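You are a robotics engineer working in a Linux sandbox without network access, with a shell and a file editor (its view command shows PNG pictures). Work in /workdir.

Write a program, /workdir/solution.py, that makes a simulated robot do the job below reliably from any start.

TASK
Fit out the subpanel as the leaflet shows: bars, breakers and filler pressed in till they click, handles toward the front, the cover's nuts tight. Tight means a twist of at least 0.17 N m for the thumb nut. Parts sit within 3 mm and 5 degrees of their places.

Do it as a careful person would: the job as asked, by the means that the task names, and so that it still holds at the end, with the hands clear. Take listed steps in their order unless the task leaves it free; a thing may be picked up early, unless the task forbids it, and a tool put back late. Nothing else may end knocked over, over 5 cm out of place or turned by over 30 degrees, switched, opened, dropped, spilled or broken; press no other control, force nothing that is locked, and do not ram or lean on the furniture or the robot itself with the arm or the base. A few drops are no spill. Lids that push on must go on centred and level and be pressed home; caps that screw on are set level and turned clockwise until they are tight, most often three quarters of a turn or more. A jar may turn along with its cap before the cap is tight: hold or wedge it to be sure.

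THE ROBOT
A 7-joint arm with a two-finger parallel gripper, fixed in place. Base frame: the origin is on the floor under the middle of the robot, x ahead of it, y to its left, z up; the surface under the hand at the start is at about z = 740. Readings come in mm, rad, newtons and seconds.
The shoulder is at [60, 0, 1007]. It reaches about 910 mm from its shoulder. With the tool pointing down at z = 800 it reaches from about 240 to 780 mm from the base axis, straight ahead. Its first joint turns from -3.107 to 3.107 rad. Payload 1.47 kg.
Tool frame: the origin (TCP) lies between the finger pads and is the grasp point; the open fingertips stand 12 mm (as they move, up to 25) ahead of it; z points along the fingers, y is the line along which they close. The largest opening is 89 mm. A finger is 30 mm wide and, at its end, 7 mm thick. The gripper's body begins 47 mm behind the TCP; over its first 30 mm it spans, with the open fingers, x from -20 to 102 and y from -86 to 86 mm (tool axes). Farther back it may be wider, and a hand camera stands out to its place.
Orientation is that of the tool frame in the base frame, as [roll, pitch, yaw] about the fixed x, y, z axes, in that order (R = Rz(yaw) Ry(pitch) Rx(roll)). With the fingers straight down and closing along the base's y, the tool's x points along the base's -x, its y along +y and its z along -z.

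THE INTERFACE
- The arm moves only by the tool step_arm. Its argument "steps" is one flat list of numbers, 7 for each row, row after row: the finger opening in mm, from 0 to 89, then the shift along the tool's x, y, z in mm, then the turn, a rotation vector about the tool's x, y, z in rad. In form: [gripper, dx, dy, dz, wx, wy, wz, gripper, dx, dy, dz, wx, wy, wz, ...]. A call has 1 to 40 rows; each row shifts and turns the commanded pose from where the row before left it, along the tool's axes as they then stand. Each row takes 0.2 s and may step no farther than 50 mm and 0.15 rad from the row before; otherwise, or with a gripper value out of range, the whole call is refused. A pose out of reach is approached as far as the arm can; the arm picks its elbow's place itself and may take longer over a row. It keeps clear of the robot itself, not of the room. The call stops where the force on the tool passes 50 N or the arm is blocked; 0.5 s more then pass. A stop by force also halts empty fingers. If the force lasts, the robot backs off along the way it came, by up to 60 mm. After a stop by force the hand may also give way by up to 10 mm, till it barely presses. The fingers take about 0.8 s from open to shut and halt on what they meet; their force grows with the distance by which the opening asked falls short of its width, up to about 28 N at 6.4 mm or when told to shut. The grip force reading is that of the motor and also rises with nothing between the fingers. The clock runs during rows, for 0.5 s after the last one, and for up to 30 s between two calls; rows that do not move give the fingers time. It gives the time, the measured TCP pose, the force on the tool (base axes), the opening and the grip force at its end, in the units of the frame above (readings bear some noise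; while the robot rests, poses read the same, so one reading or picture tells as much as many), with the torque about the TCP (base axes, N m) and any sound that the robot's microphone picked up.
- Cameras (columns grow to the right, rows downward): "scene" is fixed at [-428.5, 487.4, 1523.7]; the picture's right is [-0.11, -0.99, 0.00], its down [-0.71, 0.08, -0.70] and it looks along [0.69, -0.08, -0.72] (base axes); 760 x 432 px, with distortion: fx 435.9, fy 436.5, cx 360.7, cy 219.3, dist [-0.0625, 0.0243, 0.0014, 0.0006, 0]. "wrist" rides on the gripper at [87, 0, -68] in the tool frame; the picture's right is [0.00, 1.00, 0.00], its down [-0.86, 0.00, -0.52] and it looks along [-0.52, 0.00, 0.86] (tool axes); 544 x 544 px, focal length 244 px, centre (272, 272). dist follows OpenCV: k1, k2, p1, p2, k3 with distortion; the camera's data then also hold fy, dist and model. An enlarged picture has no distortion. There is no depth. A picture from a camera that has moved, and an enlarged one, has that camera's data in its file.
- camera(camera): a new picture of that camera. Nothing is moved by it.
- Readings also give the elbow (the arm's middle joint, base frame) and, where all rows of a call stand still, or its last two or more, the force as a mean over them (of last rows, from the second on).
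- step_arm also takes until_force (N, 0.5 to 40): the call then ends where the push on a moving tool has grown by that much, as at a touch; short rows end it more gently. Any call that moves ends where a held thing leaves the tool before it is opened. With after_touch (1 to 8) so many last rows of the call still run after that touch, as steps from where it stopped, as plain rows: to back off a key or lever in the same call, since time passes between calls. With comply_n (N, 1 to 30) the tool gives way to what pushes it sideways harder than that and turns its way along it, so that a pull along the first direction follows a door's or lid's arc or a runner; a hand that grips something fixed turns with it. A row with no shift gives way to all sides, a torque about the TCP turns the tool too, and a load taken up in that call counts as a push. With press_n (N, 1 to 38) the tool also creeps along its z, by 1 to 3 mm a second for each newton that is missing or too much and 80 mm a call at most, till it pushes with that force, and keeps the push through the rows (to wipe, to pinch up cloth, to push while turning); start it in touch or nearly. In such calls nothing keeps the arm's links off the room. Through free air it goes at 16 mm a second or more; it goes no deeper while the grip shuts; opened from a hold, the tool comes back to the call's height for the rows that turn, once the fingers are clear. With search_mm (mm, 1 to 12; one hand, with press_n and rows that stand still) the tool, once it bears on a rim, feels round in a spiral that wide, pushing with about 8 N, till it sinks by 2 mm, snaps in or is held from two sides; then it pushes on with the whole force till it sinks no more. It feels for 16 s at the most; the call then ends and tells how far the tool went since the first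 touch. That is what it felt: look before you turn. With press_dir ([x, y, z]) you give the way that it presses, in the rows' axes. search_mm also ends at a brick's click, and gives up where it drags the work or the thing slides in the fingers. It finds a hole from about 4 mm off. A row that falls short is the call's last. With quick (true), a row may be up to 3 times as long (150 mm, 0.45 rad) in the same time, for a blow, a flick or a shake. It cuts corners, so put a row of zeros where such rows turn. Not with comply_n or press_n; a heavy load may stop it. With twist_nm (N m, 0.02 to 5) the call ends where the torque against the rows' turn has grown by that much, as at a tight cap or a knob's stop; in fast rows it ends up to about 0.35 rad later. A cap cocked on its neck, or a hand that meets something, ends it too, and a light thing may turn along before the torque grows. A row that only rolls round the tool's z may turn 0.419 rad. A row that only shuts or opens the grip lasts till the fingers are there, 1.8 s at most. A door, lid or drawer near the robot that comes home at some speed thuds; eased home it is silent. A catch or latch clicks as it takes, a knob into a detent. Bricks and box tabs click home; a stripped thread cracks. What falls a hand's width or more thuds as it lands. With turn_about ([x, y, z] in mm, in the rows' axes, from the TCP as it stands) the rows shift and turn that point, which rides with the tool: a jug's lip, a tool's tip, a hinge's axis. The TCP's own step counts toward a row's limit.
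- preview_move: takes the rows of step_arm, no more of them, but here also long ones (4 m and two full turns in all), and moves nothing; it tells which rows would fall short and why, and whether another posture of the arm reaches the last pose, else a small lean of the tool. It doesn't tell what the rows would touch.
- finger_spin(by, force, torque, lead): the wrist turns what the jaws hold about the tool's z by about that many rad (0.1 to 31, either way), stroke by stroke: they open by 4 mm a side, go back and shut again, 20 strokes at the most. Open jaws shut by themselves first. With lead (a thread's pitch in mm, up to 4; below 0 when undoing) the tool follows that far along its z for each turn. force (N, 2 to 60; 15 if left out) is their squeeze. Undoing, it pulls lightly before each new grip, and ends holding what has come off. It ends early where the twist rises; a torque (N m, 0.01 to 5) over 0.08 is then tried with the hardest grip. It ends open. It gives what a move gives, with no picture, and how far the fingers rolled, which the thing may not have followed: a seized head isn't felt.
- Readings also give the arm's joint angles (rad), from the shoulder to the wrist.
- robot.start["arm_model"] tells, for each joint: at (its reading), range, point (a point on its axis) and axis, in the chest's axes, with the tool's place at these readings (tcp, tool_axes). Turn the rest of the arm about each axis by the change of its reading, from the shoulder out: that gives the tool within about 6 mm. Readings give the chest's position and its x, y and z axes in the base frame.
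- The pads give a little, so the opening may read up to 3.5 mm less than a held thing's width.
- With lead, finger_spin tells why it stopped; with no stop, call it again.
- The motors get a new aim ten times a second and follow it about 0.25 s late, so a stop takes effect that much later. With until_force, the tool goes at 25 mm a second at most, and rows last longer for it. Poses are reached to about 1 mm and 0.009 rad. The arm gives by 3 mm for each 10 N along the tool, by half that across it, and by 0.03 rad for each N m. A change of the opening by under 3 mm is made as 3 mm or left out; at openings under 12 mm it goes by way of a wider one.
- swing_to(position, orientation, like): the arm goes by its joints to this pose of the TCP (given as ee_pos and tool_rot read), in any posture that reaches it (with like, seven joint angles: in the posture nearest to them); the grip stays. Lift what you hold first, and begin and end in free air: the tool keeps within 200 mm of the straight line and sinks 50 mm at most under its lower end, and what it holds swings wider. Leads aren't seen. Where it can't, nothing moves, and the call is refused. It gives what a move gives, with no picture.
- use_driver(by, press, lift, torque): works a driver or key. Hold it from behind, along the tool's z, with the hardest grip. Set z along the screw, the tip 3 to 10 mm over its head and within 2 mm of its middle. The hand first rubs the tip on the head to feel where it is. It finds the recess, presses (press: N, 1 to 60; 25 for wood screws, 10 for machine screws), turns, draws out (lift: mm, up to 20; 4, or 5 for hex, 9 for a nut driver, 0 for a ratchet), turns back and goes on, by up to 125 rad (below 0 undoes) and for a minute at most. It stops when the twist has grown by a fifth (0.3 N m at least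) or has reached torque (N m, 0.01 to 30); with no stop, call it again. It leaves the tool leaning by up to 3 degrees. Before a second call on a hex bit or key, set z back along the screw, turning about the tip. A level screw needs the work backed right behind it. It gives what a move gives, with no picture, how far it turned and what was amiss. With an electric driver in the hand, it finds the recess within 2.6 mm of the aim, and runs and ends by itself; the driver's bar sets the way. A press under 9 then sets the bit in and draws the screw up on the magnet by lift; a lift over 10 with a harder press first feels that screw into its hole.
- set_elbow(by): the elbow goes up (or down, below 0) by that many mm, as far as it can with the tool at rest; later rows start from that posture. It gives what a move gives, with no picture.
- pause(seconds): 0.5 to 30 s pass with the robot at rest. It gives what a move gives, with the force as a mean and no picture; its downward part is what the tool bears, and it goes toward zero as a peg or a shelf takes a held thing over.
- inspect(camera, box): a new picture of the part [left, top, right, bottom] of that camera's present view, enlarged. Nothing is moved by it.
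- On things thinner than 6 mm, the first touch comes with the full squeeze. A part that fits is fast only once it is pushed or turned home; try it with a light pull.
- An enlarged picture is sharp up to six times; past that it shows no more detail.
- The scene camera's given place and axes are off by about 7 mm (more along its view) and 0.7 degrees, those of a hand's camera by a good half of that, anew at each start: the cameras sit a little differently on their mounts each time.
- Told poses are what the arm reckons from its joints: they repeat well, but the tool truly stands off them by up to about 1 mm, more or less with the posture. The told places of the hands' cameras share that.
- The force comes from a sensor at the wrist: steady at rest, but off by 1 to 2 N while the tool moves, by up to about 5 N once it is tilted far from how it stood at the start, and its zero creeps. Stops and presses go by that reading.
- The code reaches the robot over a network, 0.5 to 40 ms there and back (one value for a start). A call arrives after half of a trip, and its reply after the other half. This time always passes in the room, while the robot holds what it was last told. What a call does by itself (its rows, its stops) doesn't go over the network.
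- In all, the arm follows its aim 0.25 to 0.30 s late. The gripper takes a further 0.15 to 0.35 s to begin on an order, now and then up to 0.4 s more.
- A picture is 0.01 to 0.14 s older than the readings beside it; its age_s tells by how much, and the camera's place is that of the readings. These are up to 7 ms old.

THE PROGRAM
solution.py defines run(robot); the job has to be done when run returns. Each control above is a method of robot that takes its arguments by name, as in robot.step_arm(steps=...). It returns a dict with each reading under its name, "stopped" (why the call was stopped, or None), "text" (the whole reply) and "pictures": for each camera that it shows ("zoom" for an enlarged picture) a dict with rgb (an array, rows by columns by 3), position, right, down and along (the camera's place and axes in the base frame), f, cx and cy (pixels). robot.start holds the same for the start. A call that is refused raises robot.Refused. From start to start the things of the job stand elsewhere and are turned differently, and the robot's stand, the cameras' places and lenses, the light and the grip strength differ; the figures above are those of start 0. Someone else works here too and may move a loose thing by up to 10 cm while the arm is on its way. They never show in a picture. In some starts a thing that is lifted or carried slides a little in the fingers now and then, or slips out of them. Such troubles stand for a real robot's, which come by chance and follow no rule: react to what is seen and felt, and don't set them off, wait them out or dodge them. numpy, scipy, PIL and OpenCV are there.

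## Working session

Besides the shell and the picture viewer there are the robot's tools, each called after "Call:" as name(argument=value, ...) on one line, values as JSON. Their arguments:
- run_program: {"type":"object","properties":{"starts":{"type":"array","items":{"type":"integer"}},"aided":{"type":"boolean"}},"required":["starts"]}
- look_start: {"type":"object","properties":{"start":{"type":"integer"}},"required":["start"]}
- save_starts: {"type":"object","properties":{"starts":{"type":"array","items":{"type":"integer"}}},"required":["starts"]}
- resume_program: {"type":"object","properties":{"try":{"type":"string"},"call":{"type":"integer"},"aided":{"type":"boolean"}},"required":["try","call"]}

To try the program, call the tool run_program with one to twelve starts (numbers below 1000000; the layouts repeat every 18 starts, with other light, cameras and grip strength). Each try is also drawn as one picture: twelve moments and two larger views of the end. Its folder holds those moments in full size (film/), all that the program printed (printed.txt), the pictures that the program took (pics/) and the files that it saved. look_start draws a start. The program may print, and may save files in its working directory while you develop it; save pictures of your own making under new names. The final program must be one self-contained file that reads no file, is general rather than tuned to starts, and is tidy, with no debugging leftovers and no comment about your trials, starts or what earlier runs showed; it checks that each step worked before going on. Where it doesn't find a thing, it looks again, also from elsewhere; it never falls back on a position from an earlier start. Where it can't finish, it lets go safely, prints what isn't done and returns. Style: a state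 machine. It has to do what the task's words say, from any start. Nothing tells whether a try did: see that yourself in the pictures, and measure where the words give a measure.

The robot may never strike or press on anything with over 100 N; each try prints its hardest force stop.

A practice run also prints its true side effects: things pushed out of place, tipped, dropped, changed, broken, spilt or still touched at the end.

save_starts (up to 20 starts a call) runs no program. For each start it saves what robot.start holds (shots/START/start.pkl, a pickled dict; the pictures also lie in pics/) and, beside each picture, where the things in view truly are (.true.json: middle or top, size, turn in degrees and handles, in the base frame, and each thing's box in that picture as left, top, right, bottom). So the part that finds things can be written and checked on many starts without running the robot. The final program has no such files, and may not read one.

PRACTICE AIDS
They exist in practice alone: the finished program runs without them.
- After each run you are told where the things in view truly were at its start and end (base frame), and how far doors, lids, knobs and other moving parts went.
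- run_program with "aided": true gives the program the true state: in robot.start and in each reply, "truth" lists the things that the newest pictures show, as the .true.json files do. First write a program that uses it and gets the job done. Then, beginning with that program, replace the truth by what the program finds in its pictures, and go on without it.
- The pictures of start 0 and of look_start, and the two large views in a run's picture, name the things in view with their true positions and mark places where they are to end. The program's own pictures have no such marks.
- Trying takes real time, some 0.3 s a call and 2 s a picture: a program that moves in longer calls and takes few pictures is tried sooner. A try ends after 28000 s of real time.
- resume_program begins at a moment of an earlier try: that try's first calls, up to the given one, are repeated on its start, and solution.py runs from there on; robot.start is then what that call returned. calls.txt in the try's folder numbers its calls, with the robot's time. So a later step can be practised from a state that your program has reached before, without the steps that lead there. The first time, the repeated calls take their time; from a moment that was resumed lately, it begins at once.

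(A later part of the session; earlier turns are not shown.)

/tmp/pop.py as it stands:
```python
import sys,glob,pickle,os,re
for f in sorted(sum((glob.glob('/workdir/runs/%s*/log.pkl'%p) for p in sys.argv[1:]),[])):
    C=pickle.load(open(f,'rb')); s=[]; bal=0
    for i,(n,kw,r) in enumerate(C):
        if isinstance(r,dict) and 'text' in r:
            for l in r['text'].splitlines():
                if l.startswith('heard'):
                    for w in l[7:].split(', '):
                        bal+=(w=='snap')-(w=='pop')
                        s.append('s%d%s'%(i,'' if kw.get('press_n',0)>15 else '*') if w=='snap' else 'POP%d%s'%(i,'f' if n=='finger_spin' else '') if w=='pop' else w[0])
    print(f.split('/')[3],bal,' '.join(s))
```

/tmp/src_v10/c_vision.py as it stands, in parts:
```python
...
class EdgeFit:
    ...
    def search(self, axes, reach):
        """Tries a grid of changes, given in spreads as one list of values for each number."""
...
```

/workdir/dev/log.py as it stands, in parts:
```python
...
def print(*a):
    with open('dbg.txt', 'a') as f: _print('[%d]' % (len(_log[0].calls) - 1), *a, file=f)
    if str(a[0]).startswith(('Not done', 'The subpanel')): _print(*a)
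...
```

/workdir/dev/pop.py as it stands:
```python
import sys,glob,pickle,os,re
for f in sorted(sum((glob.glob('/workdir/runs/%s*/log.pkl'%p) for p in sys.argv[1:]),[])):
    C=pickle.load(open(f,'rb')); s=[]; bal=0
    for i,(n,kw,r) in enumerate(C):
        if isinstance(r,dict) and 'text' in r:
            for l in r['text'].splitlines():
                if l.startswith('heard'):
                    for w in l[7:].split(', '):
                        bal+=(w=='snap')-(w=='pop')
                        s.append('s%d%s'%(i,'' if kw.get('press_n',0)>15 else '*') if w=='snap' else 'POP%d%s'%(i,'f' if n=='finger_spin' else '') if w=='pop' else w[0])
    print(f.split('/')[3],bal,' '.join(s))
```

Call:
run_program(starts=[70,71,72,73,74,75,76,77])

```text
start 70: the program ran to its end; ended at 1224 s after 825 calls; force stops 0; side effects: none; picture: runs/043_start70/film.png
truly, at the start (base frame, mm): panel cover middle [216.0, 562.0, 769.0], turned -135.0 degrees; terminal bar middle [244.0, 347.0, 749.0], turned -62.0 degrees; terminal bar middle [367.0, 259.0, 749.0], turned -45.0 degrees; double breaker middle [754.0, 181.0, 765.0], turned -48.0 degrees; arc fault breaker middle [564.0, 180.0, 774.0], turned -71.0 degrees; single breaker middle [686.0, 223.0, 774.0], turned -45.0 degrees; ground fault breaker middle [723.0, 78.0, 774.0], turned -52.0 degrees; single breaker middle [607.0, 120.0, 774.0], turned -42.0 degrees; arc fault breaker middle [675.0, 279.0, 774.0], turned -40.0 degrees; filler plate middle [586.0, 10.0, 750.0], turned -133.0 degrees; thumb nut middle [481.0, 111.0, 747.0], turned -31.0 degrees; thumb nut middle [523.0, 93.0, 747.0], turned -42.0 degrees
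truly, at the end (base frame, mm): panel cover middle [445.0, 375.0, 821.0], turned -45.0 degrees; double breaker middle [410.0, 447.0, 796.0], turned -45.0 degrees; arc fault breaker middle [437.0, 420.0, 796.0], turned -45.0 degrees; single breaker middle [491.0, 366.0, 796.0], turned -45.0 degrees; ground fault breaker middle [473.0, 384.0, 796.0], turned -45.0 degrees; single breaker middle [455.0, 402.0, 796.0], turned -45.0 degrees; arc fault breaker middle [509.0, 348.0, 796.0], turned -45.0 degrees; filler plate middle [527.0, 331.0, 817.0], turned -45.0 degrees; thumb nut middle [351.0, 455.0, 819.0], turned 4.0 degrees; thumb nut middle [525.0, 281.0, 819.0], turned -19.0 degrees; subpanel leaflet middle [556.0, 690.0, 873.0], turned -57.0 degrees
The subpanel is fitted out.
cpu 35 calls 826 pics 127

start 71: the program ran to its end; ended at 1284 s after 849 calls; force stops 0; side effects: none; picture: runs/043_start71/film.png
truly, at the start (base frame, mm): panel cover middle [123.0, 716.0, 769.0], turned 12.0 degrees; terminal bar middle [190.0, 474.0, 749.0], turned -11.0 degrees; terminal bar middle [285.0, 336.0, 745.0], turned 134.0 degrees; double breaker middle [707.0, 316.0, 774.0], turned -22.0 degrees; arc fault breaker middle [463.0, 321.0, 774.0], turned -40.0 degrees; single breaker middle [654.0, 372.0, 774.0], turned -40.0 degrees; ground fault breaker middle [565.0, 208.0, 774.0], turned -45.0 degrees; single breaker middle [558.0, 344.0, 774.0], turned -44.0 degrees; arc fault breaker middle [594.0, 450.0, 774.0], turned -13.0 degrees; filler plate middle [633.0, 177.0, 750.0], turned -3.0 degrees; thumb nut middle [480.0, 248.0, 747.0], turned -120.0 degrees; thumb nut middle [402.0, 213.0, 747.0], turned -63.0 degrees
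truly, at the end (base frame, mm): panel cover middle [375.0, 517.0, 821.0], turned -45.0 degrees; double breaker middle [339.0, 588.0, 796.0], turned -45.0 degrees; arc fault breaker middle [366.0, 562.0, 796.0], turned -45.0 degrees; single breaker middle [420.0, 508.0, 796.0], turned -45.0 degrees; ground fault breaker middle [402.0, 526.0, 796.0], turned -45.0 degrees; single breaker middle [384.0, 544.0, 796.0], turned -45.0 degrees; arc fault breaker middle [438.0, 490.0, 796.0], turned -45.0 degrees; filler plate middle [457.0, 472.0, 817.0], turned -45.0 degrees; thumb nut middle [455.0, 422.0, 819.0], turned -109.0 degrees; thumb nut middle [281.0, 596.0, 819.0], turned -21.0 degrees; subpanel leaflet middle [500.0, 808.0, 873.0], turned -56.0 degrees
The subpanel is fitted out.
cpu 44 calls 850 pics 130

start 72: the program ran to its end; ended at 1423 s after 939 calls; force stops 0; side effects: none; picture: runs/043_start72/film.png
truly, at the start (base frame, mm): panel cover middle [74.0, 633.0, 769.0], turned -135.0 degrees; terminal bar middle [148.0, 359.0, 745.0], turned -155.0 degrees; terminal bar middle [234.0, 305.0, 745.0], turned -97.0 degrees; double breaker middle [624.0, 235.0, 765.0], turned 19.0 degrees; arc fault breaker middle [368.0, 241.0, 774.0], turned -63.0 degrees; single breaker middle [558.0, 291.0, 774.0], turned -34.0 degrees; ground fault breaker middle [522.0, 158.0, 774.0], turned -51.0 degrees; single breaker middle [429.0, 201.0, 774.0], turned -23.0 degrees; arc fault breaker middle [523.0, 390.0, 774.0], turned -58.0 degrees; filler plate middle [547.0, 104.0, 750.0], turned 153.0 degrees; thumb nut middle [292.0, 180.0, 747.0], turned 8.0 degrees; thumb nut middle [409.0, 114.0, 747.0], turned -67.0 degrees
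truly, at the end (base frame, mm): panel cover middle [304.0, 446.0, 821.0], turned -45.0 degrees; double breaker middle [269.0, 518.0, 796.0], turned -45.0 degrees; arc fault breaker middle [296.0, 491.0, 796.0], turned -45.0 degrees; single breaker middle [349.0, 437.0, 796.0], turned -45.0 degrees; ground fault breaker middle [331.0, 455.0, 796.0], turned -45.0 degrees; single breaker middle [313.0, 473.0, 796.0], turned -45.0 degrees; arc fault breaker middle [367.0, 419.0, 796.0], turned -45.0 degrees; filler plate middle [386.0, 401.0, 817.0], turned 135.0 degrees; thumb nut middle [210.0, 525.0, 819.0], turned 35.0 degrees; thumb nut middle [384.0, 351.0, 819.0], turned -60.0 degrees; subpanel leaflet middle [370.0, 777.0, 873.0], turned -44.0 degrees
The subpanel is fitted out.
cpu 51 calls 940 pics 148

start 73: the program ran to its end; ended at 1418 s after 955 calls; force stops 0; side effects: none; picture: runs/043_start73/film.png
truly, at the start (base frame, mm): panel cover middle [450.0, 295.0, 769.0], turned -180.0 degrees; terminal bar middle [297.0, 58.0, 745.0], turned 139.0 degrees; terminal bar middle [301.0, -91.0, 745.0], turned -19.0 degrees; double breaker middle [578.0, -372.0, 774.0], turned -68.0 degrees; arc fault breaker middle [392.0, -185.0, 774.0], turned -93.0 degrees; single breaker middle [462.0, -240.0, 774.0], turned -93.0 degrees; ground fault breaker middle [308.0, -377.0, 752.0], turned -45.0 degrees; single breaker middle [448.0, -318.0, 774.0], turned -90.0 degrees; arc fault breaker middle [581.0, -220.0, 752.0], turned -121.0 degrees; filler plate middle [474.0, -452.0, 750.0], turned -29.0 degrees; thumb nut middle [279.0, -208.0, 747.0], turned -79.0 degrees; thumb nut middle [288.0, -149.0, 747.0], turned -155.0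 degrees
truly, at the end (base frame, mm): panel cover middle [481.0, 1.0, 821.0], turned -90.0 degrees; double breaker middle [506.0, 76.0, 796.0], turned -90.0 degrees; arc fault breaker middle [506.0, 38.0, 796.0], turned -90.0 degrees; single breaker middle [506.0, 13.0, 796.0], turned -90.0 degrees; ground fault breaker middle [506.0, -13.0, 796.0], turned -90.0 degrees; single breaker middle [506.0, -38.0, 796.0], turned -90.0 degrees; arc fault breaker middle [506.0, -63.0, 796.0], turned -90.0 degrees; filler plate middle [507.0, -89.0, 817.0], turned 90.0 degrees; thumb nut middle [470.0, -123.0, 819.0], turned -73.0 degrees; thumb nut middle [470.0, 123.0, 819.0], turned -100.0 degrees; subpanel leaflet middle [737.0, 148.0, 873.0], turned -97.0 degrees
The subpanel is fitted out.
cpu 48 calls 956 pics 151

start 74: the program ran to its end; ended at 1350 s after 901 calls; force stops 0; side effects: none; picture: runs/043_start74/film.png
truly, at the start (base frame, mm): panel cover middle [110.0, 598.0, 769.0], turned -135.0 degrees; terminal bar middle [134.0, 394.0, 745.0], turned 135.0 degrees; terminal bar middle [315.0, 200.0, 745.0], turned 33.0 degrees; double breaker middle [653.0, 177.0, 774.0], turned -25.0 degrees; arc fault breaker middle [430.0, 191.0, 774.0], turned -46.0 degrees; single breaker middle [570.0, 233.0, 752.0], turned 9.0 degrees; ground fault breaker middle [585.0, 88.0, 774.0], turned -54.0 degrees; single breaker middle [506.0, 166.0, 774.0], turned -45.0 degrees; arc fault breaker middle [545.0, 359.0, 774.0], turned -10.0 degrees; filler plate middle [501.0, 67.0, 750.0], turned -132.0 degrees; thumb nut middle [267.0, 250.0, 747.0], turned -26.0 degrees; thumb nut middle [382.0, 73.0, 747.0], turned -33.0 degrees
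truly, at the end (base frame, mm): panel cover middle [339.0, 411.0, 821.0], turned -45.0 degrees; double breaker middle [304.0, 482.0, 796.0], turned -45.0 degrees; arc fault breaker middle [331.0, 455.0, 796.0], turned -45.0 degrees; single breaker middle [385.0, 402.0, 796.0], turned -44.0 degrees; ground fault breaker middle [367.0, 420.0, 796.0], turned -45.0 degrees; single breaker middle [349.0, 437.0, 796.0], turned -45.0 degrees; arc fault breaker middle [403.0, 384.0, 796.0], turned -45.0 degrees; filler plate middle [421.0, 366.0, 817.0], turned -45.0 degrees; thumb nut middle [245.0, 490.0, 819.0], turned -11.0 degrees; thumb nut middle [419.0, 316.0, 819.0], turned -26.0 degrees; subpanel leaflet middle [433.0, 710.0, 873.0], turned -48.0 degrees
The subpanel is fitted out.
cpu 41 calls 902 pics 135

start 75: the program ran to its end; ended at 1491 s after 991 calls; force stops 0; side effects: none; picture: runs/043_start75/film.png
truly, at the start (base frame, mm): panel cover middle [180.0, 527.0, 769.0], turned -135.0 degrees; terminal bar middle [241.0, 273.0, 745.0], turned -98.0 degrees; terminal bar middle [320.0, 207.0, 745.0], turned -84.0 degrees; double breaker middle [756.0, 148.0, 774.0], turned -48.0 degrees; arc fault breaker middle [490.0, 150.0, 774.0], turned -56.0 degrees; single breaker middle [680.0, 192.0, 752.0], turned 147.0 degrees; ground fault breaker middle [641.0, 15.0, 752.0], turned -147.0 degrees; single breaker middle [562.0, 83.0, 774.0], turned -48.0 degrees; arc fault breaker middle [586.0, 223.0, 774.0], turned -53.0 degrees; filler plate middle [518.0, -27.0, 750.0], turned -178.0 degrees; thumb nut middle [405.0, 55.0, 747.0], turned -59.0 degrees; thumb nut middle [542.0, 127.0, 747.0], turned -50.0 degrees
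truly, at the end (base frame, mm): panel cover middle [410.0, 340.0, 821.0], turned -45.0 degrees; double breaker middle [375.0, 412.0, 796.0], turned -45.0 degrees; arc fault breaker middle [402.0, 385.0, 796.0], turned -45.0 degrees; single breaker middle [455.0, 331.0, 796.0], turned -44.0 degrees; ground fault breaker middle [437.0, 349.0, 796.0], turned -45.0 degrees; single breaker middle [420.0, 367.0, 796.0], turned -45.0 degrees; arc fault breaker middle [473.0, 313.0, 796.0], turned -45.0 degrees; filler plate middle [492.0, 296.0, 817.0], turned -45.0 degrees; thumb nut middle [316.0, 419.0, 819.0], turned -23.0 degrees; thumb nut middle [490.0, 245.0, 819.0], turned -73.0 degrees; subpanel leaflet middle [522.0, 635.0, 873.0], turned -40.0 degrees
The subpanel is fitted out.
cpu 47 calls 992 pics 150

start 76: the program ran to its end; ended at 1345 s after 885 calls; force stops 0; side effects: none; picture: runs/043_start76/film.png
truly, at the start (base frame, mm): panel cover middle [145.0, 704.0, 769.0], turned -135.0 degrees; terminal bar middle [155.0, 447.0, 749.0], turned -50.0 degrees; terminal bar middle [302.0, 376.0, 749.0], turned -58.0 degrees; double breaker middle [699.0, 260.0, 774.0], turned -60.0 degrees; arc fault breaker middle [441.0, 304.0, 774.0], turned -62.0 degrees; single breaker middle [675.0, 389.0, 752.0], turned 46.0 degrees; ground fault breaker middle [590.0, 223.0, 774.0], turned -45.0 degrees; single breaker middle [553.0, 290.0, 752.0], turned 22.0 degrees; arc fault breaker middle [580.0, 429.0, 774.0], turned -54.0 degrees; filler plate middle [641.0, 186.0, 750.0], turned -57.0 degrees; thumb nut middle [360.0, 236.0, 747.0], turned -102.0 degrees; thumb nut middle [473.0, 242.0, 747.0], turned -28.0 degrees
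truly, at the end (base frame, mm): panel cover middle [375.0, 515.0, 821.0], turned -45.0 degrees; double breaker middle [339.0, 588.0, 796.0], turned -45.0 degrees; arc fault breaker middle [366.0, 562.0, 796.0], turned -45.0 degrees; single breaker middle [420.0, 508.0, 796.0], turned -45.0 degrees; ground fault breaker middle [402.0, 526.0, 796.0], turned -45.0 degrees; single breaker middle [384.0, 544.0, 796.0], turned -45.0 degrees; arc fault breaker middle [438.0, 490.0, 796.0], turned -45.0 degrees; filler plate middle [457.0, 471.0, 817.0], turned -45.0 degrees; thumb nut middle [281.0, 596.0, 819.0], turned -76.0 degrees; thumb nut middle [455.0, 422.0, 819.0], turned -24.0 degrees; subpanel leaflet middle [459.0, 844.0, 873.0], turned -52.0 degrees
The subpanel is fitted out.
cpu 35 calls 886 pics 129

start 77: the program ran to its end; ended at 1228 s after 841 calls; force stops 0; side effects: none; picture: runs/043_start77/film.png
truly, at the start (base frame, mm): panel cover middle [180.0, 527.0, 769.0], turned -135.0 degrees; terminal bar middle [255.0, 231.0, 749.0], turned -35.0 degrees; terminal bar middle [358.0, 162.0, 745.0], turned -23.0 degrees; double breaker middle [713.0, 118.0, 774.0], turned -43.0 degrees; arc fault breaker middle [502.0, 139.0, 774.0], turned -74.0 degrees; single breaker middle [594.0, 251.0, 774.0], turned -43.0 degrees; ground fault breaker middle [656.0, 46.0, 752.0], turned 159.0 degrees; single breaker middle [564.0, 93.0, 774.0], turned -23.0 degrees; arc fault breaker middle [600.0, 188.0, 774.0], turned -49.0 degrees; filler plate middle [602.0, -47.0, 750.0], turned 56.0 degrees; thumb nut middle [426.0, 116.0, 747.0], turned -50.0 degrees; thumb nut middle [473.0, 48.0, 747.0], turned -18.0 degrees
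truly, at the end (base frame, mm): panel cover middle [410.0, 339.0, 821.0], turned -45.0 degrees; double breaker middle [375.0, 412.0, 796.0], turned -45.0 degrees; arc fault breaker middle [402.0, 385.0, 796.0], turned -45.0 degrees; single breaker middle [455.0, 331.0, 796.0], turned -45.0 degrees; ground fault breaker middle [437.0, 349.0, 796.0], turned -45.0 degrees; single breaker middle [420.0, 367.0, 796.0], turned -45.0 degrees; arc fault breaker middle [473.0, 313.0, 796.0], turned -45.0 degrees; filler plate middle [492.0, 294.0, 817.0], turned 135.0 degrees; thumb nut middle [316.0, 419.0, 819.0], turned 72.0 degrees; thumb nut middle [490.0, 245.0, 819.0], turned -36.0 degrees; subpanel leaflet middle [478.0, 670.0, 873.0], turned -39.0 degrees
The subpanel is fitted out.
cpu 32 calls 842 pics 127
```

```bash
cd /workdir; python dev/pop.py 043; for s in 70 71 72 73 74 75 76 77; do echo "== $s"; grep -E "Setback" runs/043_start$s/dbg.txt | cut -c1-130 | head -8; done; python - <<'E'
import glob,re
import numpy as np
# the last stroke of each nut: the twist at the stop
for d in sorted(glob.glob('/workdir/runs/04[23]_*')):
    L=open(d+'/dbg.txt').read().splitlines(); out=[]
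    for i,l in enumerate(L):
        if 'Done:' in l and 'thumb' in l:
            s=[x for x in L[:i] if 'stroke' in x][-2:]
            out.append([re.search(r'stroke (\w+) \[.*?\] \[.*?\] (\S+)',x).groups() for x in s])
    print(d[-11:],out)
E
```

```text
043_start70 9 s103 s180 s258 s310 s359 s402 s461 s525 s808
043_start71 9 s102 s206 s282 s331 s381 s433 s490 s550 s832
043_start72 9 s161 s255 s370 s421 s473 s528 s573 s632 s922
043_start73 9 s156 s226 s273 s325 s447 s498 s578 s640 s938
043_start74 9 s157 s253 s301 s353 s400 s455 s507 s598 s884
043_start75 9 s132 s227 s304 s355 s409 s462 s550 s641 s974
043_start76 9 s128 s179 s234 s285 s340 s427 s483 s579 s868
043_start77 9 s105 s181 s228 s285 s337 s387 s470 s535 s824
== 70
== 71
== 72
[282] Setback in approach: the double breaker is not where it was
== 73
[356] Setback in take: the fingers did not close on the thing as they should
== 74
== 75
[721] Setback in take: the fingers did not close on the thing as they should
== 76
== 77
042_start62 [[('False', '-0.06'), ('True', '-0.18')], [('False', '-0.04'), ('True', '-0.09')]]
042_start63 [[('False', '-0.06'), ('True', '-0.13')], [('False', '-0.07'), ('True', '-0.05')]]
042_start64 [[('False', '-0.08'), ('True', '-0.19')], [('False', '-0.06'), ('True', '-0.08')]]
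042_start65 [[('False', '-0.12'), ('True', '-0.18')], [('False', '-0.08'), ('True', '-0.09')]]
042_start66 [[('False', '-0.06'), ('True', '-0.06')], [('False', '-0.03'), ('True', '-0.12')]]
042_start67 [[('False', '-0.08'), ('True', '-0.09')], [('False', '-0.06'), ('True', '-0.14')]]
042_start68 [[('False', '-0.03'), ('True', '-0.15')], [('False', '-0.08'), ('True', '-0.14')]]
042_start69 [[('False', '-0.08'), ('True', '-0.18')], [('False', '-0.07'), ('True', '-0.15')]]
043_start70 [[('False', '-0.07'), ('True', '-0.13')], [('False', '-0.06'), ('True', '-0.07')]]
043_start71 [[('False', '-0.07'), ('True', '-0.03')], [('False', '-0.08'), ('True', '-0.16')]]
043_start72 [[('False', '-0.11'), ('True', '-0.17')], [('False', '-0.08'), ('True', '-0.19')]]
043_start73 [[('False', '-0.06'), ('True', '-0.17')], [('False', '-0.05'), ('True', '-0.2')]]
043_start74 [[('False', '-0.06'), ('True', '-0.03')], [('False', '-0.09'), ('True', '-0.07')]]
043_start75 [[('False', '-0.07'), ('True', '-0.16')], [('False', '-0.07'), ('True', '-0.15')]]
043_start76 [[('False', '0.01'), ('True', '-0.06')], [('False', '-0.1'), ('True', '-0.18')]]
043_start77 [[('False', '-0.07'), ('True', '-0.11')], [('False', '-0.09'), ('True', '-0.18')]]
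```

```bash
cd /workdir; for s in 71 74; do grep -B4 "Done: left thumb" runs/043_start$s/dbg.txt | cut -c1-170; done; cp solution.py /tmp/dev_solution.py; cat > solution.py <<'E'
import numpy as np
def run(robot):
    def nut():
        r = robot.camera(camera='wrist')
        return [(x['centre'], x['yaw']) for x in r['truth'] if 'nut' in x['name'] and x['centre'][2] > 800]
    r = robot.pause(seconds=.5); print(r['moment'], r['joint angles'][6], nut())
    for i in range(14):
        r = robot.step_arm(steps=[0,0,0,0,0,0,0.015] + [0]*14)
        print(r['moment'][2], r['joint angles'][6], r['tool_rot'][2], nut())
E
```

```text
[675]   stroke False [ 1.08 -1.75 33.85] [ 2.5 -0.8  0.2] 0.02 25.0 1.887 None
[679]   stroke False [ 1.51 -0.52 34.15] [ 1.2 -0.7  0.3] -0.07 25.0 0.742 stopped in row 21: the torque grew by the amount asked; the 
[688]   stroke True [-0.23 -0.46 34.65] [-0.1  0.5  0.2] -0.03 24.2 -1.653 stopped in row 10: the torque grew by the amount asked; the 
[704]   check [ 1.19 -0.79  0.37] 0.66 292
[704] Done: left thumb nut
[729]   stroke False [-0.88 -1.62 33.5 ] [ 0.7 -1.9 -0.3] 0.01 24.8 2.012 None
[733]   stroke False [ 0.13 -0.73 34.5 ] [-0.2 -0.8 -0.1] -0.06 24.8 -0.354 stopped in row 14: the torque grew by the amount asked; the 
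[738]   stroke True [-0.58 -0.4  34.  ] [-1.2 -1.8  0.1] -0.03 24.4 -1.817 stopped in row 9: the torque grew by the amount asked; the c
[754]   check [ 1.23 -0.93  0.23] 0.62 294
[754] Done: left thumb nut
```

Call:
resume_program(try="043_start71", call=688, aided=true)

```text
start 71: the program ran to its end; ended at 1032 s after 30 calls; force stops 0; side effects: sub nut1 is still touched; picture: runs/044_start71/film.png
truly, at the start (base frame, mm): panel cover middle [123.0, 716.0, 769.0], turned 12.0 degrees; terminal bar middle [190.0, 474.0, 749.0], turned -11.0 degrees; terminal bar middle [285.0, 336.0, 745.0], turned 134.0 degrees; double breaker middle [707.0, 316.0, 774.0], turned -22.0 degrees; arc fault breaker middle [463.0, 321.0, 774.0], turned -40.0 degrees; single breaker middle [654.0, 372.0, 774.0], turned -40.0 degrees; ground fault breaker middle [565.0, 208.0, 774.0], turned -45.0 degrees; single breaker middle [558.0, 344.0, 774.0], turned -44.0 degrees; arc fault breaker middle [594.0, 450.0, 774.0], turned -13.0 degrees; filler plate middle [633.0, 177.0, 750.0], turned -3.0 degrees; thumb nut middle [480.0, 248.0, 747.0], turned -120.0 degrees; thumb nut middle [402.0, 213.0, 747.0], turned -63.0 degrees
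truly, at the end (base frame, mm): panel cover middle [375.0, 517.0, 821.0], turned -45.0 degrees; double breaker middle [339.0, 588.0, 796.0], turned -45.0 degrees; arc fault breaker middle [366.0, 562.0, 796.0], turned -45.0 degrees; single breaker middle [420.0, 508.0, 796.0], turned -45.0 degrees; ground fault breaker middle [402.0, 526.0, 796.0], turned -45.0 degrees; single breaker middle [384.0, 544.0, 796.0], turned -45.0 degrees; arc fault breaker middle [438.0, 490.0, 796.0], turned -45.0 degrees; filler plate middle [633.0, 177.0, 750.0], turned -3.0 degrees; thumb nut middle [480.0, 248.0, 747.0], turned -120.0 degrees; thumb nut middle [281.0, 596.0, 819.0], turned -29.0 degrees; subpanel leaflet middle [500.0, 808.0, 873.0], turned -56.0 degrees
[-0.03, -0.03, -0.05] -1.653 [([281.0, 596.0, 819.0], -21.0)]
0.18 -1.648 3.028 [([281.0, 596.0, 819.0], -22.0)]
0.17 -1.632 3.011 [([281.0, 596.0, 819.0], -22.0)]
0.17 -1.62 2.997 [([281.0, 596.0, 819.0], -23.0)]
0.18 -1.604 2.979 [([281.0, 596.0, 819.0], -24.0)]
0.15 -1.59 2.965 [([281.0, 596.0, 819.0], -24.0)]
0.17 -1.578 2.953 [([281.0, 596.0, 819.0], -25.0)]
0.2 -1.562 2.936 [([281.0, 596.0, 819.0], -25.0)]
0.17 -1.552 2.923 [([281.0, 596.0, 819.0], -26.0)]
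0.19 -1.536 2.906 [([281.0, 596.0, 819.0], -27.0)]
0.18 -1.522 2.892 [([281.0, 596.0, 819.0], -27.0)]
0.19 -1.51 2.878 [([281.0, 596.0, 819.0], -28.0)]
0.19 -1.494 2.863 [([281.0, 596.0, 819.0], -28.0)]
0.17 -1.482 2.849 [([281.0, 596.0, 819.0], -29.0)]
0.22 -1.468 2.833 [([281.0, 596.0, 819.0], -29.0)]
```

Call:
resume_program(try="043_start74", call=738, aided=true)

```text
start 74: the program ran to its end; ended at 1103 s after 30 calls; force stops 0; side effects: sub nut0 is still touched; picture: runs/045_start74/film.png
truly, at the start (base frame, mm): panel cover middle [110.0, 598.0, 769.0], turned -135.0 degrees; terminal bar middle [134.0, 394.0, 745.0], turned 135.0 degrees; terminal bar middle [315.0, 200.0, 745.0], turned 33.0 degrees; double breaker middle [653.0, 177.0, 774.0], turned -25.0 degrees; arc fault breaker middle [430.0, 191.0, 774.0], turned -46.0 degrees; single breaker middle [570.0, 233.0, 752.0], turned 9.0 degrees; ground fault breaker middle [585.0, 88.0, 774.0], turned -54.0 degrees; single breaker middle [506.0, 166.0, 774.0], turned -45.0 degrees; arc fault breaker middle [545.0, 359.0, 774.0], turned -10.0 degrees; filler plate middle [501.0, 67.0, 750.0], turned -132.0 degrees; thumb nut middle [267.0, 250.0, 747.0], turned -26.0 degrees; thumb nut middle [382.0, 73.0, 747.0], turned -33.0 degrees
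truly, at the end (base frame, mm): panel cover middle [339.0, 411.0, 821.0], turned -45.0 degrees; double breaker middle [304.0, 482.0, 796.0], turned -45.0 degrees; arc fault breaker middle [331.0, 455.0, 796.0], turned -45.0 degrees; single breaker middle [385.0, 402.0, 796.0], turned -44.0 degrees; ground fault breaker middle [367.0, 420.0, 796.0], turned -45.0 degrees; single breaker middle [349.0, 437.0, 796.0], turned -45.0 degrees; arc fault breaker middle [403.0, 384.0, 796.0], turned -45.0 degrees; filler plate middle [501.0, 67.0, 750.0], turned -132.0 degrees; thumb nut middle [245.0, 490.0, 819.0], turned -20.0 degrees; thumb nut middle [382.0, 73.0, 747.0], turned -33.0 degrees; subpanel leaflet middle [433.0, 710.0, 873.0], turned -48.0 degrees
[0.16, -0.19, -0.02] -1.819 [([245.0, 490.0, 819.0], -11.0)]
0.18 -1.815 3.133 [([245.0, 490.0, 819.0], -11.0)]
0.19 -1.798 3.116 [([245.0, 490.0, 819.0], -12.0)]
0.15 -1.784 3.102 [([245.0, 490.0, 819.0], -13.0)]
0.27 -1.773 3.089 [([245.0, 490.0, 819.0], -14.0)]
0.18 -1.756 3.072 [([245.0, 490.0, 819.0], -15.0)]
0.14 -1.744 3.059 [([245.0, 490.0, 819.0], -15.0)]
0.18 -1.73 3.044 [([245.0, 490.0, 819.0], -16.0)]
0.25 -1.714 3.028 [([245.0, 490.0, 819.0], -17.0)]
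0.2 -1.702 3.016 [([245.0, 490.0, 819.0], -17.0)]
0.25 -1.686 3.0 [([245.0, 490.0, 819.0], -18.0)]
0.22 -1.672 2.986 [([245.0, 490.0, 819.0], -19.0)]
0.25 -1.658 2.969 [([245.0, 490.0, 819.0], -19.0)]
0.3 -1.644 2.955 [([245.0, 490.0, 819.0], -19.0)]
0.23 -1.628 2.939 [([245.0, 490.0, 819.0], -20.0)]
```

```bash
cd /workdir; ls; ls src dev runs | head -100; wc -l src/*; cat build.sh final.sh
```

```text
__pycache__
build.sh
dev
final.sh
pics
runs
shots
solution.py
src
start0
dev:
ba.py
ba1.npy
base.py
calls.py
collect.py
drops.py
e1.py
heldset.py
inject.py
kin.py
lib.py
log.py
meas.py
mkres.py
mont.py
oldbox.py
pop.py
refpics.py
rests.py
sub.py
sum.sh
x.py

runs:
002_start1
003_start1
004_start1
005_start1
006_start1
007_start1
008_start1
009_start1
010_start1
011_start1
012_start0
012_start1
012_start2
012_start3
012_start4
012_start5
012_start6
012_start7
012_start8
013_start1
013_start9
014_start1
014_start9
015_start1
015_start9
016_start10
016_start11
016_start12
016_start13
017_start1
017_start9
018_start10
018_start6
019_start2
019_start3
019_start5
020_start2
020_start3
020_start5
021_start14
021_start2
021_start3
021_start5
021_start7
021_start8
022_start0
022_start13
022_start14
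022_start15
022_start16
022_start17
022_start4
022_start8
023_start0
024_start18
024_start19
024_start20
024_start21
024_start22
024_start23
024_start24
024_start25
024_start26
024_start27
024_start28
024_start29
025_start27
026_start27
027_start27
028_start21
028_start22
028_start24
028_start26
028_start30
028_start31
   253 src/a_geom.py
   139 src/b_models.py
   307 src/c_vision.py
   241 src/d_arm.py
   260 src/e_scene.py
   146 src/f_seek.py
   505 src/g_plan.py
   563 src/h_job.py
  2414 total
#!/bin/bash
# build.sh [extra files]: concatenates the modules into solution.py
cd /workdir; cat src/[a-y]_*.py "$@" > solution.py; python -m py_compile solution.py && wc -l solution.py
#!/bin/bash
cd /workdir; cat src/[a-y]_*.py | grep -v '#dbg' | sed 's/^\(# -\{60,\}.*\)$/\n\n\1/' | python -c "
import re,sys
sys.stdout.write(re.sub(r'\n{4,}', '\n\n\n', sys.stdin.read()))" > solution.py; python -m py_compile solution.py && wc -l solution.py
```

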